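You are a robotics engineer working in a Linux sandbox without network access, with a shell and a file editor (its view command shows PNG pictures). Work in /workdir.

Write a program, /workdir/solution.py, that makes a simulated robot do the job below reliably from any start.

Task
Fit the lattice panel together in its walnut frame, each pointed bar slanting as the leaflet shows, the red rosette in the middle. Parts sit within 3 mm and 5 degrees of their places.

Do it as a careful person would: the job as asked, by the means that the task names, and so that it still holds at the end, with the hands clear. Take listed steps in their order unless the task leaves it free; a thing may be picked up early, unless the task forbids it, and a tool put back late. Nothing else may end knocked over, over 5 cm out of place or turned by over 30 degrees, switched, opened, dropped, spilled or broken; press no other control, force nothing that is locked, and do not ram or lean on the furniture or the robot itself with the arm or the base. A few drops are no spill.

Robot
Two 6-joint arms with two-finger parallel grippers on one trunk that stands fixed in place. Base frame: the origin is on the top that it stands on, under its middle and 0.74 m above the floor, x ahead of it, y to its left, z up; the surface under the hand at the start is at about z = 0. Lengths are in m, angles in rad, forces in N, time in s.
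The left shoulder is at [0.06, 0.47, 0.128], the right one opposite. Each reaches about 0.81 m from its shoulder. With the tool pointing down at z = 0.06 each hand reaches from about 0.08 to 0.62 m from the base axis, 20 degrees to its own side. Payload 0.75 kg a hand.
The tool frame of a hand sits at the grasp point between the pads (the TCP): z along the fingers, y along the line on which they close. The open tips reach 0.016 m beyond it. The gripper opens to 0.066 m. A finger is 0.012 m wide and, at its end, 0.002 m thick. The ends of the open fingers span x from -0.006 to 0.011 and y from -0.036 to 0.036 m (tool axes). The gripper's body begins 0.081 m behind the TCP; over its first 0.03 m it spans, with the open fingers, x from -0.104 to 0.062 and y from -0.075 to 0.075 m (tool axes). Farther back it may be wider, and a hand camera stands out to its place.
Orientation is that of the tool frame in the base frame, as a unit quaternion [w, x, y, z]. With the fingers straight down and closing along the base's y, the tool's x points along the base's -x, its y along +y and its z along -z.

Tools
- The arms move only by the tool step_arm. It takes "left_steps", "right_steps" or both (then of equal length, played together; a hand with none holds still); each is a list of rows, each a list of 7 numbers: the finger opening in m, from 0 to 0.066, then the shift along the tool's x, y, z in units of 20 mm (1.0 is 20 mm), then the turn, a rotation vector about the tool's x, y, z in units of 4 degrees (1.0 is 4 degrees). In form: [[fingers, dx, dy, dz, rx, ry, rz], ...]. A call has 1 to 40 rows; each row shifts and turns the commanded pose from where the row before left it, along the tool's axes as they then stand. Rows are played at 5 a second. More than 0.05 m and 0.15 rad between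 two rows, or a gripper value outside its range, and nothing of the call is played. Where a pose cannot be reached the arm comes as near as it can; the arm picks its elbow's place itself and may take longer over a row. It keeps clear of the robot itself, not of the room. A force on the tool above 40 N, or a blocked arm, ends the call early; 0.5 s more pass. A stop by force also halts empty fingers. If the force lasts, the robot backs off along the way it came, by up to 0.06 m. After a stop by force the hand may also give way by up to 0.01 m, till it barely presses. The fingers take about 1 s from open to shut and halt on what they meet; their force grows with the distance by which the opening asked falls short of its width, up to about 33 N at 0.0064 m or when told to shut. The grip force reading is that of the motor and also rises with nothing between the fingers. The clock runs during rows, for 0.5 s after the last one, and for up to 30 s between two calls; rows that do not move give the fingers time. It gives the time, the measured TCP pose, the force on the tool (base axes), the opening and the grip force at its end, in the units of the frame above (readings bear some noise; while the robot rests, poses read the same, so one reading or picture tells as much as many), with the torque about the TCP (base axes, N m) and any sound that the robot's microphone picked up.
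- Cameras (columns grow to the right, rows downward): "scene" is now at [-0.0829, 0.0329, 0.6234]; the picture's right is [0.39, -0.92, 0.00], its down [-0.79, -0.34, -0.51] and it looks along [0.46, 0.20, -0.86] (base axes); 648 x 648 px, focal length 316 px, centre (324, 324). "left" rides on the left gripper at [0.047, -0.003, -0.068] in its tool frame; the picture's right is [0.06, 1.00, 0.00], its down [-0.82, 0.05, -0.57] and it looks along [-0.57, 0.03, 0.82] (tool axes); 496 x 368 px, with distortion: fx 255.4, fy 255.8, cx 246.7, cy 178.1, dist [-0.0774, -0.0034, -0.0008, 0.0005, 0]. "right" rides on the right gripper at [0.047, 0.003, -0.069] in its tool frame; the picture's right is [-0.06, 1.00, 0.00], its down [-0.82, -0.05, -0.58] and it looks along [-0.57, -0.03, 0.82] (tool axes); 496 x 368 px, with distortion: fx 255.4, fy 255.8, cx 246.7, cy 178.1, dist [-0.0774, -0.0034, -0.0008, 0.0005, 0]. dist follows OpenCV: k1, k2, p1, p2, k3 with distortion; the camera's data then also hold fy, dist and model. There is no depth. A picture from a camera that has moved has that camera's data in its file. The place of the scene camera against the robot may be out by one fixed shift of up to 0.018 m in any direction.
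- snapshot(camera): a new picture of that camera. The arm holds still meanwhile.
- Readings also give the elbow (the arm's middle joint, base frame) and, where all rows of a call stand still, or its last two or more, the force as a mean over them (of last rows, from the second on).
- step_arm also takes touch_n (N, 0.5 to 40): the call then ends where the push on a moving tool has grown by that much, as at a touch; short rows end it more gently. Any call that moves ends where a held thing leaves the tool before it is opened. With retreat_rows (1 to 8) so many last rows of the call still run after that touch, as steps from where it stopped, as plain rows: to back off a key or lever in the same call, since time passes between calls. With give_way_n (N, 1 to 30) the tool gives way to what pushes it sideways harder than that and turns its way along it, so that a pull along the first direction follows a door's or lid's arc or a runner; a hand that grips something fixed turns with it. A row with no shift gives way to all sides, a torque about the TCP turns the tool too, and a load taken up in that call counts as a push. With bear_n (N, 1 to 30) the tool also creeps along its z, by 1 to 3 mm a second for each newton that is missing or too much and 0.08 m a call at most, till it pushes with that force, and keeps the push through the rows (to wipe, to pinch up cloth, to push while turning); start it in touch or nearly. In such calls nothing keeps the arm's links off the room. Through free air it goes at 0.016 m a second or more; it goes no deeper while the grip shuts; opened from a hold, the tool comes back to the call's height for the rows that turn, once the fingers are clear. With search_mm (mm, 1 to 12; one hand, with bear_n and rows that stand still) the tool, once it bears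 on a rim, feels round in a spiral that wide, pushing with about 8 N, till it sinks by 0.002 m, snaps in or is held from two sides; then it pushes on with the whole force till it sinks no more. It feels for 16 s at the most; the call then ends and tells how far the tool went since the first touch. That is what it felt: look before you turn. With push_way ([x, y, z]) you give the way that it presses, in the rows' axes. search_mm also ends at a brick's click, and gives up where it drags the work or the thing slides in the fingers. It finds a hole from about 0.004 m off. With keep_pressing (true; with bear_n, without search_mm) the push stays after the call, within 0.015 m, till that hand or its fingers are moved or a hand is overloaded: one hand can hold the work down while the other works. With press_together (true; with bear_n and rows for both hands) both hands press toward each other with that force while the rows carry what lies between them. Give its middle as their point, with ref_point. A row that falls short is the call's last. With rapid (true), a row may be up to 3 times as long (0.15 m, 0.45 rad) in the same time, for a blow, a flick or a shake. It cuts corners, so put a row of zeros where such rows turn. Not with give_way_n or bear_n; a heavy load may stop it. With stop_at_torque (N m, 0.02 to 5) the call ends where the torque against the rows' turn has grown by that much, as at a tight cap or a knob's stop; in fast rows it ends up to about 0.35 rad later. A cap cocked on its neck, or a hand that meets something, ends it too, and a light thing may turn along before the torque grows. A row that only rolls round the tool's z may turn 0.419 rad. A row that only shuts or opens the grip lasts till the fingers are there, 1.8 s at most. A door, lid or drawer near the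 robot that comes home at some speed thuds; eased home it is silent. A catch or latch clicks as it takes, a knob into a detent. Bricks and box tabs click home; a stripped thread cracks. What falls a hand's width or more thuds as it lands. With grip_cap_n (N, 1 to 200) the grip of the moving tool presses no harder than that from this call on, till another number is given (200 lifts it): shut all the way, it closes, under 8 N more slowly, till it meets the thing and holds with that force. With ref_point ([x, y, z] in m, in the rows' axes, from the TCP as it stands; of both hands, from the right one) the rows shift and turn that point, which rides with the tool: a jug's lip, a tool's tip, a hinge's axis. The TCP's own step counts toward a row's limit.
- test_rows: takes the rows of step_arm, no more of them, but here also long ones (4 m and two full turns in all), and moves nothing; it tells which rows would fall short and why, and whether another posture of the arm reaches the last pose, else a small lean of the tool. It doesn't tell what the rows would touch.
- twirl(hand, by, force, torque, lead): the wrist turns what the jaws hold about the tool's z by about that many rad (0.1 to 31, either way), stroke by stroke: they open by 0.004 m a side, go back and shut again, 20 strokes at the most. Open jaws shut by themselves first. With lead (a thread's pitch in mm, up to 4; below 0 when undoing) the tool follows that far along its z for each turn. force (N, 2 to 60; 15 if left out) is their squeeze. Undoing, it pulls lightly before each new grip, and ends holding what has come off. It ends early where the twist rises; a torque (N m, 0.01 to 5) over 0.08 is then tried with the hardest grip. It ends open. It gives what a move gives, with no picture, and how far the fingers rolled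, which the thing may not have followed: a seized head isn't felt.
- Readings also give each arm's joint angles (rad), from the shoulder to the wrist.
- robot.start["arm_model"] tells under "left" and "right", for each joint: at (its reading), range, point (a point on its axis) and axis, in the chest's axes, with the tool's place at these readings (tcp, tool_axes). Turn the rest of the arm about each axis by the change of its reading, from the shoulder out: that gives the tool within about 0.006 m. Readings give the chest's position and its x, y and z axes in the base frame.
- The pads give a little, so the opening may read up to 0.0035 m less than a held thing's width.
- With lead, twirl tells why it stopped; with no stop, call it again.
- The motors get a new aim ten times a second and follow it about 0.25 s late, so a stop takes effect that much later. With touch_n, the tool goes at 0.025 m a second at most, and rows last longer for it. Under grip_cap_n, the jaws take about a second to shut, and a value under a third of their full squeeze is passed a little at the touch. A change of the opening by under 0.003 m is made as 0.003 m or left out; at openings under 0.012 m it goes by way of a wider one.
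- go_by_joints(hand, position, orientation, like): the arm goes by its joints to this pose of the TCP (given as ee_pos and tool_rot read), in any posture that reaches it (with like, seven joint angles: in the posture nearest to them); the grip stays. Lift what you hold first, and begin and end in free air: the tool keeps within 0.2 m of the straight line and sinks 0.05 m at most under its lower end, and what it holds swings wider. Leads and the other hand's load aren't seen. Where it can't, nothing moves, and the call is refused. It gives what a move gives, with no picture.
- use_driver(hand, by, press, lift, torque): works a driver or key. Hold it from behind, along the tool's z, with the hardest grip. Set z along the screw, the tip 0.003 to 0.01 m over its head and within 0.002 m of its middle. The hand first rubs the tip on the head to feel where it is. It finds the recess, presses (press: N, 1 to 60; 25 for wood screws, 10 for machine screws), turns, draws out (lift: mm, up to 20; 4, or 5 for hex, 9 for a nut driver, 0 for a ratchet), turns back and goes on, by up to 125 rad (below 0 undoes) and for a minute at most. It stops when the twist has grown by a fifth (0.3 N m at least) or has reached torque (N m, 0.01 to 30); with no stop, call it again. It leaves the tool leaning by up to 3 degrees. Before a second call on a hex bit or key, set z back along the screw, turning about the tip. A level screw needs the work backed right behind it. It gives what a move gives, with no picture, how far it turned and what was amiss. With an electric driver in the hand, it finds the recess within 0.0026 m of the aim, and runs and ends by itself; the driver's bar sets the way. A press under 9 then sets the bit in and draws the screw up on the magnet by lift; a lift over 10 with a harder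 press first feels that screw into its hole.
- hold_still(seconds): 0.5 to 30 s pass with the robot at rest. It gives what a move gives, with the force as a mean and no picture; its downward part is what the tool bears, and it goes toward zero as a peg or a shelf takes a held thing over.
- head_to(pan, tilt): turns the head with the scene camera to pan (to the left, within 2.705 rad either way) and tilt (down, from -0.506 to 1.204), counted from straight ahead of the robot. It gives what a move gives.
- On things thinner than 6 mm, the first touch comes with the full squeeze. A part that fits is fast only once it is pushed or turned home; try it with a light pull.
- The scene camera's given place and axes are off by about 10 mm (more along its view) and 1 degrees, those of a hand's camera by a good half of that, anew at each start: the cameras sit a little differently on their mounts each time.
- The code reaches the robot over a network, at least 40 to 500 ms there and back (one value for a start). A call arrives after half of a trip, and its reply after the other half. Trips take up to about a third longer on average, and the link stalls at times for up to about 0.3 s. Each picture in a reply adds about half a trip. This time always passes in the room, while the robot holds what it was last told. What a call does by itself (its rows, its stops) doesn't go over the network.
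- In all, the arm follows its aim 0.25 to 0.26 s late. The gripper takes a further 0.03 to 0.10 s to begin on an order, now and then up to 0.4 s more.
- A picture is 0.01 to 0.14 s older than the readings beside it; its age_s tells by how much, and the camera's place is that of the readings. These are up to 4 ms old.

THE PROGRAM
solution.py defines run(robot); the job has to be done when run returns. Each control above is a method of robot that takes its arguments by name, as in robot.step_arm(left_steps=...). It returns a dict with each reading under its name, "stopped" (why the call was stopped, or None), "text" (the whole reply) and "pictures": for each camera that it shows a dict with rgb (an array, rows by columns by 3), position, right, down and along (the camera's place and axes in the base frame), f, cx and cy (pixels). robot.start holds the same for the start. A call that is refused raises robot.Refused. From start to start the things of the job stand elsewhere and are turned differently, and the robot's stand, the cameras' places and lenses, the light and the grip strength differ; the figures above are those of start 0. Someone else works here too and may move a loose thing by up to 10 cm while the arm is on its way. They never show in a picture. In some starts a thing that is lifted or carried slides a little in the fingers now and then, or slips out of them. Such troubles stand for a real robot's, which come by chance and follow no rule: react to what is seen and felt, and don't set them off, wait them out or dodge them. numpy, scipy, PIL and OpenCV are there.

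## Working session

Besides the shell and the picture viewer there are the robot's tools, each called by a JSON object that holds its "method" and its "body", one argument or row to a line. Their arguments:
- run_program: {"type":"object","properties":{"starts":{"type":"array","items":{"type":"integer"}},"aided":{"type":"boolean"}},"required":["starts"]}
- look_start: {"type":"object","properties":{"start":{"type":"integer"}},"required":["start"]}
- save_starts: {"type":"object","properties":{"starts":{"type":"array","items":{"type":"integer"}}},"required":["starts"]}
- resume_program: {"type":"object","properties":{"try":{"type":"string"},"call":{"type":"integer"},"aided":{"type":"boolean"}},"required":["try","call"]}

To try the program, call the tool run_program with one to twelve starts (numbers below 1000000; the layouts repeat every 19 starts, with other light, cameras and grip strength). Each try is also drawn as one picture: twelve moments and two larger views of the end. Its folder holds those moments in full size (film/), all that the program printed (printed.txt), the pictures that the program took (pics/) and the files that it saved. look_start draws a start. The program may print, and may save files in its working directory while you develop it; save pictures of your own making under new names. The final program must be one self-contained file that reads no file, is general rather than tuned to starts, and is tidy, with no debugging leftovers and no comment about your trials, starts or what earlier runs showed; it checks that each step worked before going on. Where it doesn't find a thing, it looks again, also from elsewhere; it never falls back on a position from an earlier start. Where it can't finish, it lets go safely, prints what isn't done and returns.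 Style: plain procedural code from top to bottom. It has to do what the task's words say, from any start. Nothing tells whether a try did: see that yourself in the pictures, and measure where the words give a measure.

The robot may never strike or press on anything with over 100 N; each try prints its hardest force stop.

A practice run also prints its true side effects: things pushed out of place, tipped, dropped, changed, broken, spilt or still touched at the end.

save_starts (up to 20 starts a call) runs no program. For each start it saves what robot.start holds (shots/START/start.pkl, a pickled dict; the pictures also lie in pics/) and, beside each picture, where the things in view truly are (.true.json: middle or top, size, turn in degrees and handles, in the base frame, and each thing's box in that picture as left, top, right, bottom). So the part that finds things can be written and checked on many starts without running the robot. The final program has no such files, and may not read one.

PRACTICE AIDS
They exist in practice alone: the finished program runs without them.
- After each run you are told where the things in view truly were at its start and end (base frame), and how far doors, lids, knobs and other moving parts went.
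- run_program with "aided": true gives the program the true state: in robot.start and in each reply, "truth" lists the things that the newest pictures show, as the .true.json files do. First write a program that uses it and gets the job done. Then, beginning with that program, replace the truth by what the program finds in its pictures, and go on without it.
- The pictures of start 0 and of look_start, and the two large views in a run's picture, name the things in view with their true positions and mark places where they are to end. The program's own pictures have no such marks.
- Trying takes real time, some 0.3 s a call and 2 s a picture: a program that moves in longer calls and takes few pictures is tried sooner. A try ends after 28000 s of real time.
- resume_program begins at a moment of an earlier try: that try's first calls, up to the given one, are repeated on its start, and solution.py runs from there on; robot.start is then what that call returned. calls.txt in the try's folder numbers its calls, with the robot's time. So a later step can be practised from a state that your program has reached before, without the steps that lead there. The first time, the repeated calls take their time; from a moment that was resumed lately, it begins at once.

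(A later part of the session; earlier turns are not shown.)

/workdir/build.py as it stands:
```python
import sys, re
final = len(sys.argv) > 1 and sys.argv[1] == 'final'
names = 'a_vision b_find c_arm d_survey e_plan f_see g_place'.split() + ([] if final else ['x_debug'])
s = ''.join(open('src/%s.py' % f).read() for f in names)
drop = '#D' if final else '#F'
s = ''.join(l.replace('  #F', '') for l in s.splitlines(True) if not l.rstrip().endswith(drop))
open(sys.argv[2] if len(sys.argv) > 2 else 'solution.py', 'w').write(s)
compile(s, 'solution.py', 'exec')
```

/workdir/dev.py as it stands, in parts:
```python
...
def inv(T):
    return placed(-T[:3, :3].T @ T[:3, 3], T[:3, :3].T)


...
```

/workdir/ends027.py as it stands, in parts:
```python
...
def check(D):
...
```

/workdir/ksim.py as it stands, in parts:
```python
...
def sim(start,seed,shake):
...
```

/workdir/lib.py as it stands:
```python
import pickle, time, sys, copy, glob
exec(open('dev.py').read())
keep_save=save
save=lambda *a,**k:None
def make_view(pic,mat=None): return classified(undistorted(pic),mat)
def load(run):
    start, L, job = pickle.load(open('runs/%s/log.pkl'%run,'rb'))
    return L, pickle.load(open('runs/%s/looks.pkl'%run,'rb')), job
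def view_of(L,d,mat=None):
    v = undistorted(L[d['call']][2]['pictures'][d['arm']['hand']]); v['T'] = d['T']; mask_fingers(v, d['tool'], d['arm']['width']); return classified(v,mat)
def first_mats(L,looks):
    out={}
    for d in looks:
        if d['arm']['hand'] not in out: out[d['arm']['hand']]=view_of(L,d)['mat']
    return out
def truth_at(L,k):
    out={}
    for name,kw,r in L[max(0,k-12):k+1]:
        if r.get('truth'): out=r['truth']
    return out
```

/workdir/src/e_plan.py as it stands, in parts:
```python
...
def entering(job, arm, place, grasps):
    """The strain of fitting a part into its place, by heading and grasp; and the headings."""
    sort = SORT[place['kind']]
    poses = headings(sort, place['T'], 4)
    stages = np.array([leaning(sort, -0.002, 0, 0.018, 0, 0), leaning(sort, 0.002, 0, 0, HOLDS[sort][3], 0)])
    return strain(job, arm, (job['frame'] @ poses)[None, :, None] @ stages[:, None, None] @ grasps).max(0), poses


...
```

```bash
cd /workdir; python3 build.py dbg dev.py; cat ksim.py
```

```text
# kinematic dry run of the planner on the true layouts, with random calibration errors and random displacements
import json, collections
exec(open('lib.py').read())
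EV=collections.Counter(); LINES=[]
def note(*a):
    LINES.append(' '.join(map(str,a)))
    if a[0] in ('SET DOWN','LOST','HAND OVER','BLOCKED'): EV[a[0]]+=1
sabotage=lambda *a:False
DBG.update(reply={'left_wrist_force':0,'right_wrist_force':0},held=(None,''),panel=(None,''))
def follow(job,arm,path,opening=None):
    arm['opening']=arm['opening'] if opening is None else opening; arm['parked']=False
    P=np.array(path)-arm['errors'][:6]
    room=np.minimum(P-arm['limits'][:,0],arm['limits'][:,1]-P)
    who='<'.join(sys._getframe(i).f_code.co_name for i in (1,2,3))
    if room.min()<0: EV['limit j%d %s'%(room.min(0).argmin(),who)]+=1
    Ts=np.array([forward(arm,q) for q in path]); c=clearance(job,Ts,arm['load']).min()
    if c<0: EV['clear %s'%who]+=1; LINES.append('CLEAR %.3f %s'%(c,who))
    EV['rows']+=len(path)
    if who.startswith('swing') and len(arm['load']) and carried(Ts[:-4],arm['load'])[...,2].min(initial=1)<0.04: EV['LOW %s %.0f'%(arm['kind'],1e3*carried(Ts,arm['load'])[...,2].min())]+=1
    arm['read']=P[-1]; return True
def wrap(name):
    f=globals()[name]
    def g(*a,**k):
        r=f(*a,**k)
        if not r: EV['fail %s<%s'%(name,sys._getframe(1).f_code.co_name)]+=1; LINES.append('FAIL %s<%s'%(name,sys._getframe(1).f_code.co_name))
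        return r
    globals()[name]=g
wrap('travel'); wrap('glide'); wrap('park')
def grip(job,arm,opening,rows=1):
    arm['opening']=opening; arm['width']=opening or dict(strip=.007,bar=.007,rosette=.053)[SORT[CUR['kind']]]
look=lambda job,arm:{}
CUR={}; KINDS={}
def locate(job,arm,part,half,enough):
    if part['kind']=='strip': part['kind']=part['true']
    CUR['kind']=part['kind']; return True
def see_held(arm,view,sigma,others=()):
    return True
watch=lambda job,arm,seat:feet(job,arm,seat)
see_panel=lambda *a:[1]
seated=lambda *a:1
def inspect(job):
    arm = min(job['arms'].values(), key=lambda arm: abs(arm['points'][1, 1] - job['frame'][1, 3]))
    for bearing in (-1.4, 0, 1.4): travel(job, arm, viewpoint(job, arm, bearing, 0.11, 0.12, 0), OPEN)
def search(job,family,effort): EV['search']+=1
def sim(start,seed,shake):
    EV.clear(); LINES.clear(); rng=np.random.default_rng(seed)
    S=pickle.load(open('shots/%d/start.pkl'%start,'rb'))
    things=[]
    for c in ('scene','left','right'):
        for t in json.load(open('shots/%d/pics/000_%s.true.json'%(start,c)))['things']:
            if not any(t['centre']==u['centre'] for u in things): things.append(t)
    view=make_view(S['pictures']['scene'])
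    job=dict(arms={h:make_arm(S,h) for h in ('left','right')},easels=find_easels([view]),places=[],parts=[])
    for arm in job['arms'].values(): park(job,arm)
    for arm in job['arms'].values(): arm['errors']=rng.normal(size=12)*ARM_SIGMA
    fr=[t for t in things if 'lattice frame' in t['name']][0]
    job['frame']=flat(*fr['centre'][:2],0,wrapped(np.radians(fr['yaw']),np.pi/2))
    for t in things:
        kind={'notched maple strip':'strip','pointed oak bar':'bar','red rosette':'rosette'}.get(t['name'])
        if kind: job['parts'].append(dict(kind=kind,true='lower' if t['tilt']==0 else 'upper',T=flat(*t['centre'],np.radians(t['yaw'])),tried=[]))
    if len(job['parts'])!=13: return print(start,'only',len(job['parts']))
    grid=table_grid(*TABLE,CELL); free=np.ones(grid.shape[:2],bool)
    for t in things:
        if not any(w in t['name'] for w in ('lattice frame','notched maple strip','pointed oak bar','red rosette','mat')):
            free&=~(np.abs(apply(inv(flat(*t['centre'][:2],0,np.radians(t['yaw']))),grid)[...,:2])<np.array(t['size'][:2])/2).all(-1)
    job['clutter']=distance_map(free)
    moved=''
    for _ in range(shake):
        for _ in range(100):
            a=rng.uniform(0,7); D=placed([*(rng.uniform(0.04,0.1)*np.array([np.cos(a),np.sin(a)])),0]); spin=flat(0,0,0,rng.normal()*0.2)
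            if rng.random()<0.4:
                T=D@job['frame']@spin; P=apply(T,SHAPES['frame']['points'])
                ok=min(footprint_distance(p['kind'],p['T'],P).min() for p in job['parts'])>0.005 and easel_distance(job['easels'],P).min()>0.01 and on_map(job['clutter'],P).min()>0.005 and np.hypot(*P.T[:2]).min()>0.08
                if ok: job['frame']=T; moved+='F'; break
            else:
                p=job['parts'][rng.integers(13)]; T=D@p['T']@spin; P=apply(T,SHAPES[p['kind']]['points'])
                ok=free_room(job,P,p).min()>0.005 and easel_distance(job['easels'],P).min()>0.01 and on_map(job['clutter'],P).min()>0.005 and np.hypot(*P.T[:2]).min()>0.06 and min(np.linalg.norm(P[:,:2]-a['points'][1,:2],axis=1).min() for a in job['arms'].values())>0.08 and P[:,0].min()>0.03
                if ok: p['T']=T; moved+='p'; break
    job['seen']=job['frame']; job['home']=job['frame'][:2,3]
    job['places']=list_places(np.array([[1,1,-1],[-1,0,-1],[-1,1,1]]) if seed%2==0 else rng.choice([-1,1],(3,3)))
    assemble(job)
    ok=all(p['done'] for p in job['places'])
    print(start,seed,moved,'OK' if ok else 'FAILED %s frame %s left %s'%([(p['kind'],*(p['T'][:2,3]*1e3).round()) for p in job['places'] if not p['done']],job['frame'][:2,3]*1e3,[(p['kind'],*(p['T'][:2,3]*1e3).round().tolist(),round(np.degrees(yaw_of(p['T'])))) for p in job['parts']]),dict(EV),flush=True)
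    return job
if __name__=='__main__':
    lo,hi,shake=map(int,sys.argv[1:4])
    for s in range(lo,hi): sim(s,s+1000*shake,shake)
```

```bash
cd /workdir; cat > t62.py <<'E'
# every strained direct move turns out to be out of reach: how many setbacks does one place collect?
import sys
argv=sys.argv; __name__='x'
exec(open('ksim.py').read())
real_insert, real_lsa = insert, linear_sum_assignment
def insert(job, arm, place):
    if entering(job, arm, place, inv(arm['held'])[None])[0].min() > 3.0 and abs(arm['held'][2,2]) < np.cos(0.3): return
    real_insert(job, arm, place)
for weighted in (False, True):
    def linear_sum_assignment(c):
        return real_lsa(c if weighted else sys._getframe(1).f_locals['cost'])
    out=[]
    for s in map(int,argv[1:]):
        import io,contextlib
        with contextlib.redirect_stdout(io.StringIO()): job=sim(s,2*s,0)
        out.append('%d:%s'%(s,'-' if job is None else '%s jams %d/%d'%('ok' if all(p['done'] for p in job['places']) else 'GAVE UP',max(p['jams'] for p in job['places']),sum(p['jams'] for p in job['places']))))
    print('weighted',weighted,out,flush=True)
E
(timeout 550 python3 t62.py 319 305 307 321 304 338 > ka.out 2>&1 &) ; timeout 550 python3 t62.py 324 326 340 323 315 316 > kb.out 2>&1; sleep 5; cat ka.out kb.out
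```

```text
weighted False ['319:ok jams 2/2', '305:ok jams 2/2', '307:ok jams 2/2', '321:ok jams 0/0', '304:ok jams 0/0', '338:ok jams 2/2']
weighted False ['324:ok jams 2/2', '326:ok jams 1/1', '340:ok jams 0/0', '323:ok jams 0/0', '315:ok jams 2/2', '316:ok jams 1/1']
weighted True ['324:ok jams 1/1', '326:ok jams 1/1', '340:ok jams 0/0', '323:ok jams 0/0', '315:ok jams 1/1', '316:ok jams 1/1']
```

```bash
cd /workdir; cat ka.out; python3 build.py final; python3 -m py_compile solution.py; diff old/final_029.py solution.py; grep -c -E "note\(|DBG|save\(|#F|#D|truth|open\(|sabotage|pickle" solution.py
```

```text
weighted False ['319:ok jams 2/2', '305:ok jams 2/2', '307:ok jams 2/2', '321:ok jams 0/0', '304:ok jams 0/0', '338:ok jams 2/2']
1222c1222
<     A part that lies on the frame comes first, and one that lies on its side last."""
---
>     A part that lies on the frame comes first and one that lies on its side last; a troublesome place gets the handiest part."""
1238c1238,1239
<     for i, j in sorted(zip(*linear_sum_assignment(cost)), key=lambda pair: cost[pair]):
---
>     pairs = linear_sum_assignment(cost * [1 + 2 * place['jams'] for place in places])
>     for i, j in sorted(zip(*pairs), key=lambda pair: cost[pair]):
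0
```

{"method": "run_program", "body": {
  "starts": [480,481,482,483,484,485,486,487,488,489,490,491]
}}

```text
start 480: the program ran to its end; ended at 886 s after 513 calls; force stops 0; side effects: none; picture: runs/031_start480/film.png
truly, at the start (base frame, m): walnut lattice frame middle [0.207, 0.037, 0.011], turned 171.0 degrees; notched maple strip middle [0.291, 0.215, 0.009], turned 173.0 degrees; notched maple strip middle [0.348, 0.307, 0.009], turned 7.0 degrees; notched maple strip middle [0.3, 0.258, 0.009], turned 2.0 degrees; notched maple strip middle [0.384, 0.357, 0.009], turned 3.0 degrees; pointed oak bar middle [0.399, 0.131, 0.009], turned 60.0 degrees; pointed oak bar middle [0.368, -0.098, 0.009], turned -67.0 degrees; pointed oak bar middle [0.504, -0.263, 0.009], turned -47.0 degrees; pointed oak bar middle [0.315, -0.231, 0.009], turned 103.0 degrees; pointed oak bar middle [0.188, -0.17, 0.009], turned 75.0 degrees; pointed oak bar middle [0.451, 0.007, 0.009], turned 61.0 degrees; pointed oak bar middle [0.407, -0.193, 0.009], turned -156.0 degrees; pointed oak bar middle [0.211, -0.346, 0.009], turned -147.0 degrees; red rosette middle [0.301, 0.455, 0.013], turned -151.0 degrees; red caul middle [0.305, -0.415, 0.015], turned -90.0 degrees; leaflet middle [0.608, 0.027, 0.133], turned -87.0 degrees
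truly, at the end (base frame, m): 
The panel is complete.

start 481: the program ran to its end; ended at 689 s after 471 calls; force stops 0; side effects: none; picture: runs/031_start481/film.png
truly, at the start (base frame, m): walnut lattice frame middle [0.366, 0.077, 0.011], turned -92.0 degrees; notched maple strip middle [0.305, 0.227, 0.009], turned 1.0 degrees; notched maple strip middle [0.323, 0.305, 0.009], turned 5.0 degrees; notched maple strip middle [0.352, 0.269, 0.009], turned 0.0 degrees; notched maple strip middle [0.322, 0.37, 0.009], turned -8.0 degrees; pointed oak bar middle [0.334, -0.337, 0.009], turned -52.0 degrees; pointed oak bar middle [0.109, -0.142, 0.009], turned -66.0 degrees; pointed oak bar middle [0.283, -0.247, 0.009], turned -6.0 degrees; pointed oak bar middle [0.263, -0.09, 0.009], turned -46.0 degrees; pointed oak bar middle [0.368, -0.094, 0.009], turned 140.0 degrees; pointed oak bar middle [0.151, 0.001, 0.009], turned 47.0 degrees; pointed oak bar middle [0.411, -0.213, 0.009], turned 178.0 degrees; pointed oak bar middle [0.169, -0.328, 0.009], turned 9.0 degrees; red rosette middle [0.242, 0.454, 0.013], turned 83.0 degrees; leaflet middle [0.606, 0.04, 0.133], turned -91.0 degrees; red caul middle [0.305, -0.415, 0.015], turned -90.0 degrees
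truly, at the end (base frame, m): walnut lattice frame middle [0.362, 0.067, 0.011], turned -92.0 degrees; notched maple strip middle [0.33, 0.068, 0.015], turned -92.0 degrees; notched maple strip middle [0.361, 0.035, 0.015], turned -3.0 degrees; notched maple strip middle [0.394, 0.065, 0.015], turned -92.0 degrees; notched maple strip middle [0.364, 0.098, 0.015], turned -2.0 degrees; pointed oak bar middle [0.299, 0.069, 0.015], turned 132.0 degrees; pointed oak bar middle [0.423, 0.0, 0.015], turned -138.0 degrees; pointed oak bar middle [0.302, 0.134, 0.015], turned 43.0 degrees; pointed oak bar middle [0.426, 0.064, 0.015], turned -47.0 degrees; pointed oak bar middle [0.429, 0.128, 0.015], turned 133.0 degrees; pointed oak bar middle [0.365, 0.131, 0.015], turned -138.0 degrees; pointed oak bar middle [0.359, 0.003, 0.015], turned -138.0 degrees; pointed oak bar middle [0.295, 0.006, 0.015], turned -47.0 degrees; red rosette middle [0.362, 0.067, 0.019], turned -54.0 degrees; red caul middle [0.305, -0.415, 0.015], turned -90.0 degrees; checkered strip middle [0.305, -0.472, 0.009], turned -90.0 degrees
The panel is complete.

start 482: the program ran to its end; ended at 797 s after 464 calls; force stops 0; side effects: none; picture: runs/031_start482/film.png
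truly, at the start (base frame, m): walnut lattice frame middle [0.358, 0.07, 0.011], turned -96.0 degrees; notched maple strip middle [0.364, 0.214, 0.009], turned 179.0 degrees; notched maple strip middle [0.335, 0.295, 0.009], turned 0.0 degrees; notched maple strip middle [0.35, 0.247, 0.009], turned 0.0 degrees; notched maple strip middle [0.293, 0.361, 0.009], turned 5.0 degrees; pointed oak bar middle [0.284, -0.154, 0.009], turned 4.0 degrees; pointed oak bar middle [0.385, -0.281, 0.009], turned -53.0 degrees; pointed oak bar middle [0.213, -0.282, 0.009], turned -138.0 degrees; pointed oak bar middle [0.151, -0.043, 0.009], turned -163.0 degrees; pointed oak bar middle [0.308, -0.071, 0.009], turned -178.0 degrees; pointed oak bar middle [0.44, -0.125, 0.009], turned 124.0 degrees; pointed oak bar middle [0.425, -0.362, 0.009], turned -34.0 degrees; pointed oak bar middle [0.372, -0.214, 0.009], turned -7.0 degrees; red rosette middle [0.24, 0.427, 0.013], turned 81.0 degrees; leaflet middle [0.6, 0.013, 0.133], turned -93.0 degrees; red caul middle [0.305, -0.415, 0.015], turned -90.0 degrees
truly, at the end (base frame, m): walnut lattice frame middle [0.36, 0.074, 0.011], turned -97.0 degrees; notched maple strip middle [0.392, 0.07, 0.015], turned 83.0 degrees; notched maple strip middle [0.356, 0.042, 0.015], turned -7.0 degrees; notched maple strip middle [0.328, 0.078, 0.015], turned -97.0 degrees; notched maple strip middle [0.364, 0.105, 0.015], turned -7.0 degrees; pointed oak bar middle [0.424, 0.065, 0.015], turned -52.0 degrees; pointed oak bar middle [0.297, 0.082, 0.015], turned 128.0 degrees; pointed oak bar middle [0.352, 0.011, 0.015], turned -143.0 degrees; pointed oak bar middle [0.368, 0.137, 0.015], turned 38.0 degrees; pointed oak bar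 middle [0.432, 0.129, 0.015], turned 128.0 degrees; pointed oak bar middle [0.415, 0.002, 0.015], turned -142.0 degrees; pointed oak bar middle [0.305, 0.146, 0.015], turned 37.0 degrees; pointed oak bar middle [0.288, 0.019, 0.015], turned 128.0 degrees; red rosette middle [0.36, 0.074, 0.019], turned -63.0 degrees; red caul middle [0.305, -0.415, 0.015], turned -90.0 degrees; checkered strip middle [0.305, -0.472, 0.009], turned -90.0 degrees
The panel is complete.

start 483: the program ran to its end; ended at 976 s after 479 calls; force stops 0; side effects: none; picture: runs/031_start483/film.png
truly, at the start (base frame, m): walnut lattice frame middle [0.346, 0.061, 0.011], turned -87.0 degrees; notched maple strip middle [0.307, 0.235, 0.009], turned 16.0 degrees; notched maple strip middle [0.332, 0.303, 0.009], turned 8.0 degrees; notched maple strip middle [0.436, 0.396, 0.009], turned -172.0 degrees; notched maple strip middle [0.33, 0.345, 0.009], turned 0.0 degrees; pointed oak bar middle [0.248, -0.08, 0.009], turned -176.0 degrees; pointed oak bar middle [0.268, -0.244, 0.009], turned -162.0 degrees; pointed oak bar middle [0.128, -0.296, 0.009], turned -16.0 degrees; pointed oak bar middle [0.462, -0.121, 0.009], turned 96.0 degrees; pointed oak bar middle [0.378, -0.326, 0.009], turned 49.0 degrees; pointed oak bar middle [0.121, -0.165, 0.009], turned 170.0 degrees; pointed oak bar middle [0.177, 0.142, 0.009], turned -61.0 degrees; pointed oak bar middle [0.416, -0.224, 0.009], turned 161.0 degrees; red rosette middle [0.374, 0.473, 0.013], turned 112.0 degrees; leaflet middle [0.61, 0.021, 0.133], turned -94.0 degrees; red caul middle [0.305, -0.415, 0.015], turned -90.0 degrees
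truly, at the end (base frame, m): 
The panel is complete.

start 484: the program ran to its end; ended at 718 s after 494 calls; force stops 0; side effects: none; picture: runs/031_start484/film.png
truly, at the start (base frame, m): walnut lattice frame middle [0.208, -0.06, 0.011], turned -180.0 degrees; notched maple strip middle [0.414, 0.034, 0.009], turned -137.0 degrees; notched maple strip middle [0.312, 0.207, 0.009], turned 0.0 degrees; notched maple strip middle [0.424, 0.16, 0.009], turned 5.0 degrees; notched maple strip middle [0.284, 0.253, 0.009], turned -3.0 degrees; pointed oak bar middle [0.432, -0.396, 0.009], turned -88.0 degrees; pointed oak bar middle [0.483, -0.282, 0.009], turned -64.0 degrees; pointed oak bar middle [0.4, -0.104, 0.009], turned -22.0 degrees; pointed oak bar middle [0.244, -0.338, 0.009], turned -34.0 degrees; pointed oak bar middle [0.11, -0.242, 0.009], turned -8.0 degrees; pointed oak bar middle [0.218, -0.439, 0.009], turned -175.0 degrees; pointed oak bar middle [0.369, -0.415, 0.009], turned 8.0 degrees; pointed oak bar middle [0.345, -0.226, 0.009], turned -97.0 degrees; red rosette middle [0.385, 0.33, 0.013], turned -33.0 degrees; red caul middle [0.305, -0.515, 0.015], turned -90.0 degrees; checkered strip middle [0.305, -0.572, 0.009], turned -90.0 degrees
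truly, at the end (base frame, m): 
The panel is complete.

start 485: the program ran to its end; ended at 703 s after 470 calls; force stops 0; side effects: none; picture: runs/031_start485/film.png
truly, at the start (base frame, m): walnut lattice frame middle [0.374, 0.041, 0.011], turned -87.0 degrees; notched maple strip middle [0.263, 0.207, 0.009], turned -167.0 degrees; notched maple strip middle [0.298, 0.291, 0.009], turned -1.0 degrees; notched maple strip middle [0.334, 0.257, 0.009], turned -1.0 degrees; notched maple strip middle [0.334, 0.382, 0.009], turned -34.0 degrees; pointed oak bar middle [0.122, -0.113, 0.009], turned 59.0 degrees; pointed oak bar middle [0.29, -0.097, 0.009], turned 2.0 degrees; pointed oak bar middle [0.242, -0.262, 0.009], turned -122.0 degrees; pointed oak bar middle [0.541, -0.258, 0.009], turned 81.0 degrees; pointed oak bar middle [0.159, 0.067, 0.009], turned 128.0 degrees; pointed oak bar middle [0.303, -0.33, 0.009], turned 179.0 degrees; pointed oak bar middle [0.325, -0.179, 0.009], turned -116.0 degrees; pointed oak bar middle [0.395, -0.176, 0.009], turned -117.0 degrees; red rosette middle [0.512, 0.447, 0.013], turned -178.0 degrees; leaflet middle [0.603, 0.06, 0.133], turned -90.0 degrees; red caul middle [0.305, -0.415, 0.015], turned -90.0 degrees
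truly, at the end (base frame, m): 
The panel is complete.

start 486: the program ran to its end; ended at 709 s after 488 calls; force stops 0; side effects: none; picture: runs/031_start486/film.png
truly, at the start (base frame, m): walnut lattice frame middle [0.33, 0.15, 0.011], turned -90.0 degrees; notched maple strip middle [0.29, 0.345, 0.009], turned -17.0 degrees; notched maple strip middle [0.36, 0.416, 0.009], turned 1.0 degrees; notched maple strip middle [0.206, 0.291, 0.009], turned -180.0 degrees; notched maple strip middle [0.305, 0.467, 0.009], turned 15.0 degrees; pointed oak bar middle [0.23, -0.113, 0.009], turned 87.0 degrees; pointed oak bar middle [0.301, -0.035, 0.009], turned 2.0 degrees; pointed oak bar middle [0.349, -0.109, 0.009], turned 117.0 degrees; pointed oak bar middle [0.077, -0.109, 0.009], turned -128.0 degrees; pointed oak bar middle [0.155, -0.272, 0.009], turned 119.0 degrees; pointed oak bar middle [0.136, 0.141, 0.009], turned -39.0 degrees; pointed oak bar middle [0.318, -0.238, 0.009], turned -106.0 degrees; pointed oak bar middle [0.499, -0.019, 0.009], turned 93.0 degrees; red rosette middle [0.345, 0.581, 0.013], turned 110.0 degrees; leaflet middle [0.573, 0.272, 0.133], turned -89.0 degrees; red caul middle [0.305, -0.315, 0.015], turned -90.0 degrees
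truly, at the end (base frame, m): walnut lattice frame middle [0.335, 0.146, 0.011], turned -92.0 degrees; notched maple strip middle [0.303, 0.147, 0.015], turned -92.0 degrees; notched maple strip middle [0.334, 0.115, 0.015], turned -2.0 degrees; notched maple strip middle [0.367, 0.145, 0.015], turned -92.0 degrees; notched maple strip middle [0.336, 0.178, 0.015], turned -2.0 degrees; pointed oak bar middle [0.399, 0.145, 0.015], turned 134.0 degrees; pointed oak bar middle [0.401, 0.209, 0.015], turned -46.0 degrees; pointed oak bar middle [0.337, 0.21, 0.015], turned 44.0 degrees; pointed oak bar middle [0.273, 0.211, 0.015], turned -137.0 degrees; pointed oak bar middle [0.333, 0.083, 0.015], turned 43.0 degrees; pointed oak bar middle [0.271, 0.148, 0.015], turned -47.0 degrees; pointed oak bar middle [0.397, 0.081, 0.015], turned -137.0 degrees; pointed oak bar middle [0.269, 0.084, 0.015], turned 134.0 degrees; red rosette middle [0.335, 0.147, 0.019], turned -49.0 degrees; checkered strip middle [0.3, -0.488, 0.009], turned -90.0 degrees; checkered strip middle [0.306, -0.43, 0.009], turned 90.0 degrees
The panel is complete.

start 487: the program ran to its end; ended at 778 s after 491 calls; force stops 0; side effects: none; picture: runs/031_start487/film.png
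truly, at the start (base frame, m): walnut lattice frame middle [0.33, 0.15, 0.011], turned -90.0 degrees; notched maple strip middle [0.383, 0.314, 0.009], turned 5.0 degrees; notched maple strip middle [0.252, 0.39, 0.009], turned -2.0 degrees; notched maple strip middle [0.338, 0.279, 0.009], turned 0.0 degrees; notched maple strip middle [0.283, 0.454, 0.009], turned 4.0 degrees; pointed oak bar middle [0.168, 0.168, 0.009], turned -159.0 degrees; pointed oak bar middle [0.141, 0.082, 0.009], turned -127.0 degrees; pointed oak bar middle [0.19, -0.1, 0.009], turned -88.0 degrees; pointed oak bar middle [0.06, -0.077, 0.009], turned -152.0 degrees; pointed oak bar middle [0.366, -0.151, 0.009], turned 67.0 degrees; pointed oak bar middle [0.47, -0.131, 0.009], turned -34.0 degrees; pointed oak bar middle [0.306, -0.02, 0.009], turned -9.0 degrees; pointed oak bar middle [0.433, -0.009, 0.009], turned -43.0 degrees; red rosette middle [0.503, 0.486, 0.013], turned 129.0 degrees; leaflet middle [0.606, 0.15, 0.133], turned -89.0 degrees; red caul middle [0.305, -0.315, 0.015], turned -90.0 degrees
truly, at the end (base frame, m): 
The panel is complete.

start 488: the program ran to its end; ended at 842 s after 495 calls; force stops 0; side effects: none; picture: runs/031_start488/film.png
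truly, at the start (base frame, m): walnut lattice frame middle [0.341, 0.041, 0.011], turned 1.0 degrees; notched maple strip middle [0.291, 0.185, 0.009], turned 179.0 degrees; notched maple strip middle [0.268, 0.299, 0.009], turned -6.0 degrees; notched maple strip middle [0.253, 0.233, 0.009], turned 7.0 degrees; notched maple strip middle [0.288, 0.372, 0.009], turned 2.0 degrees; pointed oak bar middle [0.101, 0.043, 0.009], turned 2.0 degrees; pointed oak bar middle [0.192, 0.031, 0.009], turned 73.0 degrees; pointed oak bar middle [0.416, -0.126, 0.009], turned -51.0 degrees; pointed oak bar middle [0.356, -0.293, 0.009], turned 131.0 degrees; pointed oak bar middle [0.446, -0.21, 0.009], turned -140.0 degrees; pointed oak bar middle [0.154, -0.171, 0.009], turned -103.0 degrees; pointed oak bar middle [0.266, -0.33, 0.009], turned -19.0 degrees; pointed oak bar middle [0.228, -0.208, 0.009], turned 150.0 degrees; red rosette middle [0.383, 0.431, 0.013], turned -108.0 degrees; leaflet middle [0.599, 0.116, 0.133], turned -84.0 degrees; red caul middle [0.305, -0.415, 0.015], turned -90.0 degrees
truly, at the end (base frame, m): walnut lattice frame middle [0.374, 0.042, 0.011], turned 4.0 degrees; notched maple strip middle [0.406, 0.045, 0.015], turned 94.0 degrees; notched maple strip middle [0.377, 0.01, 0.015], turned 4.0 degrees; notched maple strip middle [0.342, 0.04, 0.015], turned -86.0 degrees; notched maple strip middle [0.372, 0.074, 0.015], turned 4.0 degrees; pointed oak bar middle [0.438, 0.047, 0.015], turned 139.0 degrees; pointed oak bar middle [0.433, 0.111, 0.015], turned 139.0 degrees; pointed oak bar middle [0.311, 0.037, 0.015], turned -41.0 degrees; pointed oak bar middle [0.306, 0.102, 0.015], turned -131.0 degrees; pointed oak bar middle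 [0.315, -0.026, 0.015], turned -40.0 degrees; pointed oak bar middle [0.443, -0.017, 0.015], turned -131.0 degrees; pointed oak bar middle [0.379, -0.021, 0.015], turned -131.0 degrees; pointed oak bar middle [0.369, 0.106, 0.015], turned 49.0 degrees; red rosette middle [0.374, 0.042, 0.019], turned -172.0 degrees; red caul middle [0.305, -0.415, 0.015], turned -90.0 degrees; checkered strip middle [0.305, -0.472, 0.009], turned -90.0 degrees
The panel is complete.

start 489: the program ran to its end; ended at 821 s after 474 calls; force stops 0; side effects: none; picture: runs/031_start489/film.png
truly, at the start (base frame, m): walnut lattice frame middle [0.343, 0.061, 0.011], turned -84.0 degrees; notched maple strip middle [0.302, 0.205, 0.009], turned -2.0 degrees; notched maple strip middle [0.307, 0.288, 0.009], turned 2.0 degrees; notched maple strip middle [0.351, 0.24, 0.009], turned -176.0 degrees; notched maple strip middle [0.312, 0.343, 0.009], turned -10.0 degrees; pointed oak bar middle [0.135, -0.111, 0.009], turned 156.0 degrees; pointed oak bar middle [0.335, -0.214, 0.009], turned -90.0 degrees; pointed oak bar middle [0.263, -0.31, 0.009], turned 172.0 degrees; pointed oak bar middle [0.204, -0.178, 0.009], turned 0.0 degrees; pointed oak bar middle [0.165, -0.007, 0.009], turned 56.0 degrees; pointed oak bar middle [0.4, -0.145, 0.009], turned 0.0 degrees; pointed oak bar middle [0.214, -0.245, 0.009], turned 67.0 degrees; pointed oak bar middle [0.447, -0.263, 0.009], turned -175.0 degrees; red rosette middle [0.366, 0.431, 0.013], turned 156.0 degrees; leaflet middle [0.585, -0.024, 0.133], turned -94.0 degrees; red caul middle [0.305, -0.415, 0.015], turned -90.0 degrees
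truly, at the end (base frame, m): 
The panel is complete.

start 490: the program ran to its end; ended at 775 s after 518 calls; force stops 0; side effects: none; picture: runs/031_start490/film.png
truly, at the start (base frame, m): walnut lattice frame middle [0.359, 0.156, 0.011], turned -81.0 degrees; notched maple strip middle [0.107, 0.151, 0.009], turned -121.0 degrees; notched maple strip middle [0.36, 0.356, 0.009], turned 9.0 degrees; notched maple strip middle [0.35, 0.307, 0.009], turned 4.0 degrees; notched maple strip middle [0.366, 0.434, 0.009], turned 1.0 degrees; pointed oak bar middle [0.372, -0.027, 0.009], turned 171.0 degrees; pointed oak bar middle [0.372, -0.306, 0.009], turned 25.0 degrees; pointed oak bar middle [0.483, -0.143, 0.009], turned 141.0 degrees; pointed oak bar middle [0.271, -0.17, 0.009], turned -127.0 degrees; pointed oak bar middle [0.102, 0.006, 0.009], turned 146.0 degrees; pointed oak bar middle [0.086, -0.133, 0.009], turned 163.0 degrees; pointed oak bar middle [0.198, 0.053, 0.009], turned -110.0 degrees; pointed oak bar middle [0.256, -0.245, 0.009], turned 7.0 degrees; red rosette middle [0.217, 0.463, 0.013], turned -85.0 degrees; red caul middle [0.305, -0.365, 0.015], turned -90.0 degrees; leaflet middle [0.607, 0.13, 0.133], turned -93.0 degrees
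truly, at the end (base frame, m): walnut lattice frame middle [0.359, 0.15, 0.011], turned -81.0 degrees; notched maple strip middle [0.327, 0.145, 0.015], turned -81.0 degrees; notched maple strip middle [0.354, 0.182, 0.015], turned -171.0 degrees; notched maple strip middle [0.391, 0.155, 0.015], turned -81.0 degrees; notched maple strip middle [0.364, 0.118, 0.015], turned -171.0 degrees; pointed oak bar middle [0.285, 0.204, 0.015], turned 54.0 degrees; pointed oak bar middle [0.422, 0.159, 0.015], turned 144.0 degrees; pointed oak bar middle [0.432, 0.097, 0.015], turned -127.0 degrees; pointed oak bar middle [0.296, 0.14, 0.015], turned 144.0 degrees; pointed oak bar middle [0.349, 0.213, 0.015], turned 54.0 degrees; pointed oak bar middle [0.368, 0.087, 0.015], turned 54.0 degrees; pointed oak bar middle [0.412, 0.223, 0.015], turned 144.0 degrees; pointed oak bar middle [0.306, 0.077, 0.015], turned 144.0 degrees; red rosette middle [0.359, 0.15, 0.019], turned 149.0 degrees; checkered strip middle [0.306, -0.48, 0.009], turned 90.0 degrees; checkered strip middle [0.305, -0.422, 0.009], turned -90.0 degrees
The panel is complete.

start 491: the program ran to its end; ended at 774 s after 517 calls; force stops 0; side effects: none; picture: runs/031_start491/film.png
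truly, at the start (base frame, m): walnut lattice frame middle [0.365, 0.039, 0.011], turned 170.0 degrees; notched maple strip middle [0.302, 0.202, 0.009], turned 8.0 degrees; notched maple strip middle [0.458, 0.288, 0.009], turned 16.0 degrees; notched maple strip middle [0.368, 0.399, 0.009], turned -3.0 degrees; notched maple strip middle [0.337, 0.344, 0.009], turned -3.0 degrees; pointed oak bar middle [0.139, -0.258, 0.009], turned 43.0 degrees; pointed oak bar middle [0.424, -0.317, 0.009], turned -121.0 degrees; pointed oak bar middle [0.186, 0.028, 0.009], turned -108.0 degrees; pointed oak bar middle [0.297, -0.214, 0.009], turned 6.0 degrees; pointed oak bar middle [0.247, -0.165, 0.009], turned 177.0 degrees; pointed oak bar middle [0.359, -0.156, 0.009], turned -140.0 degrees; pointed oak bar middle [0.127, -0.024, 0.009], turned 55.0 degrees; pointed oak bar middle [0.317, -0.281, 0.009], turned 34.0 degrees; red rosette middle [0.167, 0.333, 0.013], turned 64.0 degrees; red caul middle [0.305, -0.415, 0.015], turned -90.0 degrees; leaflet middle [0.607, 0.026, 0.133], turned -90.0 degrees
truly, at the end (base frame, m): 
The panel is complete.
```

```bash
cd /workdir; cat > ends031.py <<'E'
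from ends027 import check
z=.015
D={
481:([.362,.067,-92],[(.33,.068,z,-92),(.361,.035,z,-3),(.394,.065,z,-92),(.364,.098,z,-2)],[(.299,.069,z,132),(.423,0,z,-138),(.302,.134,z,43),(.426,.064,z,-47),(.429,.128,z,133),(.365,.131,z,-138),(.359,.003,z,-138),(.295,.006,z,-47)],(.362,.067)),
482:([.36,.074,-97],[(.392,.07,z,83),(.356,.042,z,-7),(.328,.078,z,-97),(.364,.105,z,-7)],[(.424,.065,z,-52),(.297,.082,z,128),(.352,.011,z,-143),(.368,.137,z,38),(.432,.129,z,128),(.415,.002,z,-142),(.305,.146,z,37),(.288,.019,z,128)],(.36,.074)),
486:([.335,.146,-92],[(.303,.147,z,-92),(.334,.115,z,-2),(.367,.145,z,-92),(.336,.178,z,-2)],[(.399,.145,z,134),(.401,.209,z,-46),(.337,.21,z,44),(.273,.211,z,-137),(.333,.083,z,43),(.271,.148,z,-47),(.397,.081,z,-137),(.269,.084,z,134)],(.335,.147)),
488:([.374,.042,4],[(.406,.045,z,94),(.377,.01,z,4),(.342,.04,z,-86),(.372,.074,z,4)],[(.438,.047,z,139),(.433,.111,z,139),(.311,.037,z,-41),(.306,.102,z,-131),(.315,-.026,z,-40),(.443,-.017,z,-131),(.379,-.021,z,-131),(.369,.106,z,49)],(.374,.042)),
490:([.359,.15,-81],[(.327,.145,z,-81),(.354,.182,z,-171),(.391,.155,z,-81),(.364,.118,z,-171)],[(.285,.204,z,54),(.422,.159,z,144),(.432,.097,z,-127),(.296,.14,z,144),(.349,.213,z,54),(.368,.087,z,54),(.412,.223,z,144),(.306,.077,z,144)],(.359,.15)),
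}
check(D)
E
python3 ends031.py; for r in runs/031_*; do echo $r head_to at: $(grep head_to $r/calls.txt | awk '{printf "%d ", $2}'); done
python3 - <<'E'
import glob,os,cv2,numpy as np
ims=[]
for s in (480,483,484,485,487,489,491):
    r=f'/workdir/runs/031_start{s}'
    fs=sorted(glob.glob(r+'/pics/*_left.png')+glob.glob(r+'/pics/*_right.png'),key=lambda f:int(os.path.basename(f).split('_')[0]))
    a=cv2.imread(fs[-2])[10:340,70:430]; b=cv2.imread(r+'/film.png')[600:1000,120:520]
    b=cv2.resize(b[95:275,40:236],(360,330),interpolation=cv2.INTER_CUBIC)
    im=np.hstack([a,b]); cv2.putText(im,str(s),(5,25),0,0.8,(0,255,255),2); ims.append(im)
ims.append(np.zeros_like(ims[0]))
cv2.imwrite('/workdir/v/end031.png',np.vstack([np.hstack(ims[k:k+2]) for k in range(0,8,2)]))
E
```

```text
481 worst xy 1.9 mm, turn 1 deg //\ \.\ \//
482 worst xy 1.3 mm, turn 1 deg //\ \.\ \//
486 worst xy 1.3 mm, turn 1 deg //\ \.\ \//
488 worst xy 1.0 mm, turn 1 deg //\ \.\ \//
490 worst xy 1.1 mm, turn 1 deg //\ \.\ \//
runs/031_start480 head_to at: 8 11 13 82 84 86 157 159 161
runs/031_start481 head_to at: 8 10 11 75 77 78
runs/031_start482 head_to at: 9 11 13 83 85 87
runs/031_start483 head_to at: 9 12 15 96 99 102
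runs/031_start484 head_to at: 8 10 11 76 78 80
runs/031_start485 head_to at: 8 10 11 75 77 79
runs/031_start486 head_to at: 8 10 11 73 74 76
runs/031_start487 head_to at: 8 10 12 76 77 79 681 683 684
runs/031_start488 head_to at: 9 11 13 52 54 56 126 128 131
runs/031_start489 head_to at: 9 11 13 84 86 88
runs/031_start490 head_to at: 8 9 11 73 75 77
runs/031_start491 head_to at: 9 10 12 76 78 79 147 149 150
```

View /workdir/v/end031.png

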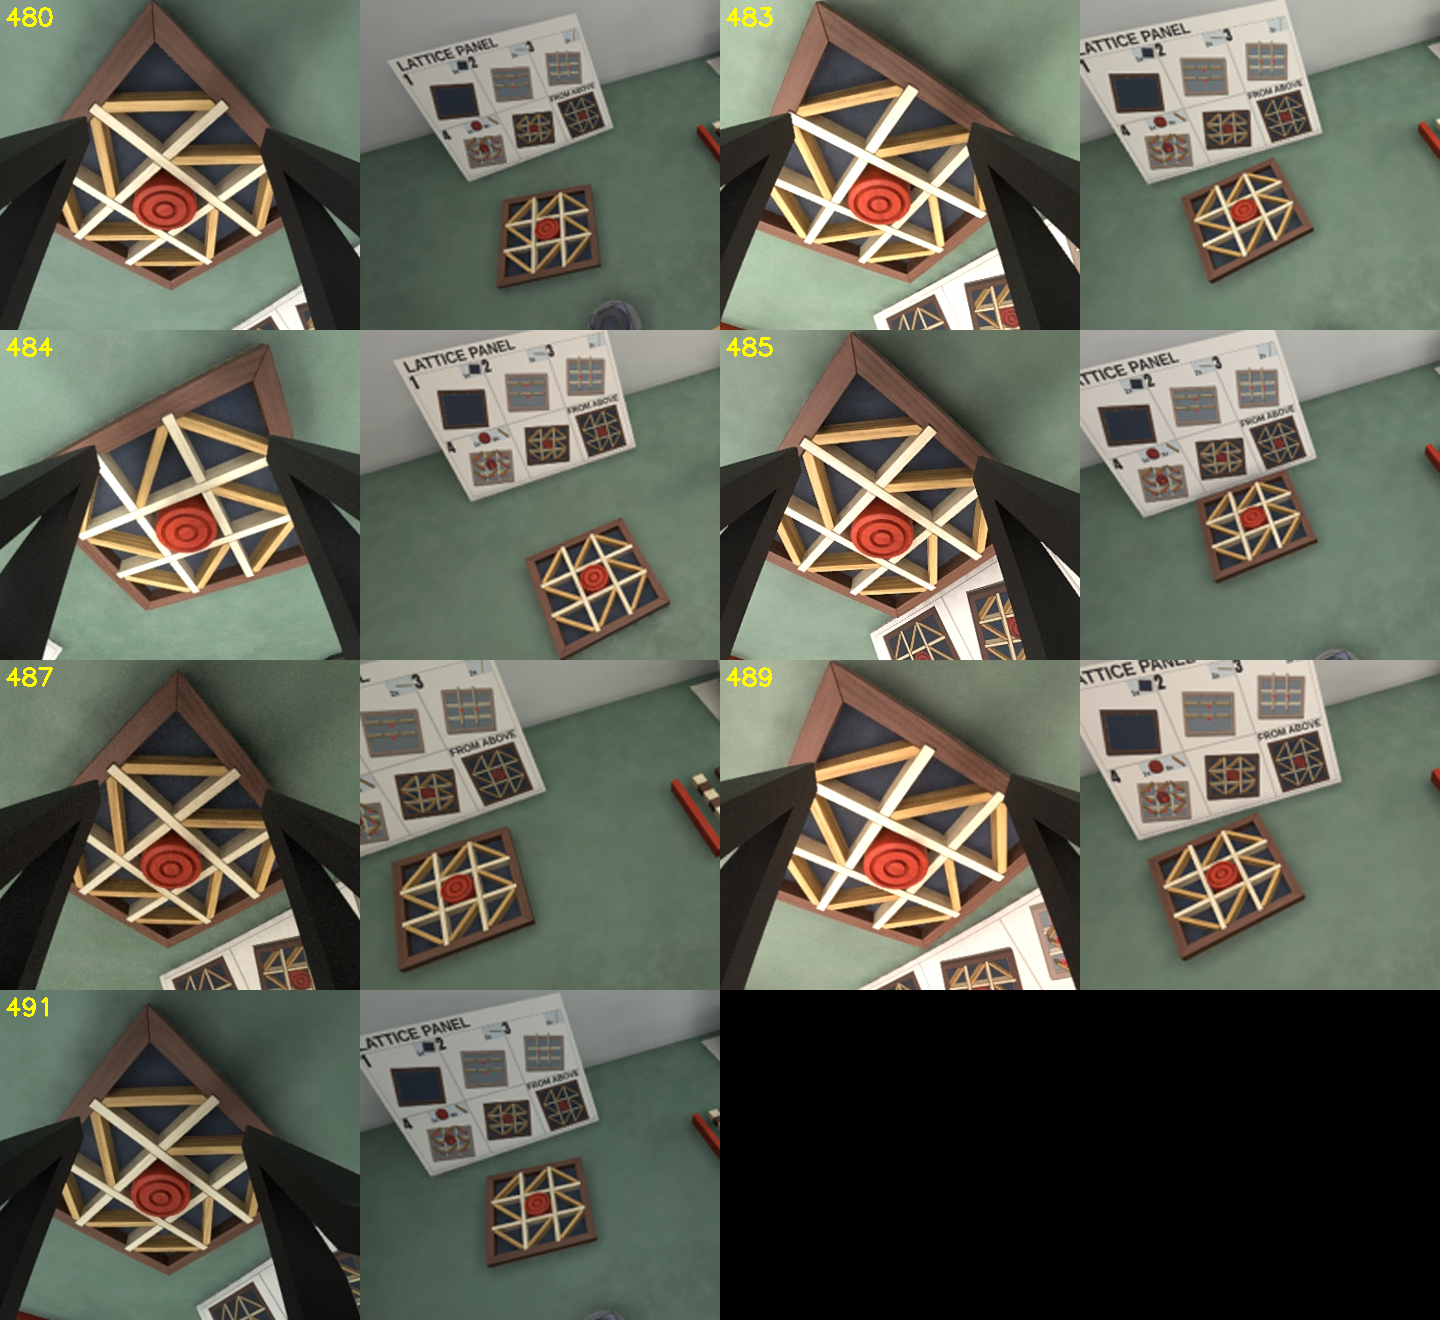

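```bash
cd /workdir && ls runs | tail -15 && cat runs/031_start487/printed.txt | head -50 && cat around.py | head -50
```

```text
030_start471
030_start473
030_start478
031_start480
031_start481
031_start482
031_start483
031_start484
031_start485
031_start486
031_start487
031_start488
031_start489
031_start490
031_start491
The panel is complete.
import sys,glob,os,cv2,json,numpy as np
# out run k before after : pictures around the k-th group of scene pictures
def num(f): return int(os.path.basename(f).split('_')[0])
rows=[]
for spec in sys.argv[2:]:
    r,k,b,a=spec.split(':'); k,b,a=int(k),int(b),int(a)
    fs=sorted(glob.glob(r+'/pics/*.png'),key=num); fs=[f for f in fs if num(f)>0]
    sc=[i for i,f in enumerate(fs) if 'scene' in f]
    i=sc[3*k]
    sel=fs[i-b:i]+[fs[i+1]]+fs[i+3:i+3+a]
    ims=[]
    for f in sel:
        im=cv2.imread(f)
        if 'scene' in f: im=im[150:420,130:494]
        im=cv2.resize(im,(330,245),interpolation=cv2.INTER_AREA)
        cv2.putText(im,r[-3:]+' '+os.path.basename(f)[:-4],(3,18),0,0.55,(0,255,255),2); ims.append(im)
    rows.append(np.hstack(ims))
cv2.imwrite(sys.argv[1],np.vstack(rows))
```

```bash
cd /workdir && for s in 480 487 488 491; do echo == $s; ls runs/031_start$s; ls runs/031_start$s/pics | grep scene | grep png; done; wc -l solution.py; python3 -c "import ast;ast.parse(open('solution.py').read());print('ok')"; grep -n "open(\|truth\|imwrite\|\.save(" solution.py
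```

```text
== 480
calls.txt
film
film.png
pics
printed.txt
solution.py
000_scene.png
005_scene.png
007_scene.png
009_scene.png
051_scene.png
053_scene.png
055_scene.png
096_scene.png
098_scene.png
100_scene.png
== 487
calls.txt
film
film.png
pics
printed.txt
solution.py
000_scene.png
005_scene.png
007_scene.png
009_scene.png
051_scene.png
053_scene.png
055_scene.png
485_scene.png
487_scene.png
489_scene.png
== 488
calls.txt
film
film.png
pics
printed.txt
solution.py
000_scene.png
005_scene.png
007_scene.png
009_scene.png
032_scene.png
034_scene.png
036_scene.png
077_scene.png
079_scene.png
081_scene.png
== 491
calls.txt
film
film.png
pics
printed.txt
solution.py
000_scene.png
005_scene.png
007_scene.png
009_scene.png
050_scene.png
052_scene.png
054_scene.png
094_scene.png
096_scene.png
098_scene.png
1870 solution.py
ok
```

```bash
cd /workdir && python3 around.py v/ar031.png runs/031_start487:2:5:0 && python3 - <<'E'
import cv2,numpy as np
rows=[]
for s,ns in ((480,(0,7,53,98)),(488,(0,7,34,79)),(491,(0,7,52,96))):
    ims=[]
    for n in ns:
        im=cv2.imread(f'runs/031_start{s}/pics/{n:03d}_scene.png')
        im=cv2.resize(im[120:450,100:540],(440,330))
        cv2.putText(im,f'{s} {n}',(3,18),0,0.6,(0,255,255),2); ims.append(im)
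    rows.append(np.hstack(ims))
cv2.imwrite('v/cal031.png',np.vstack(rows))
E
```

```text
(no output)
```

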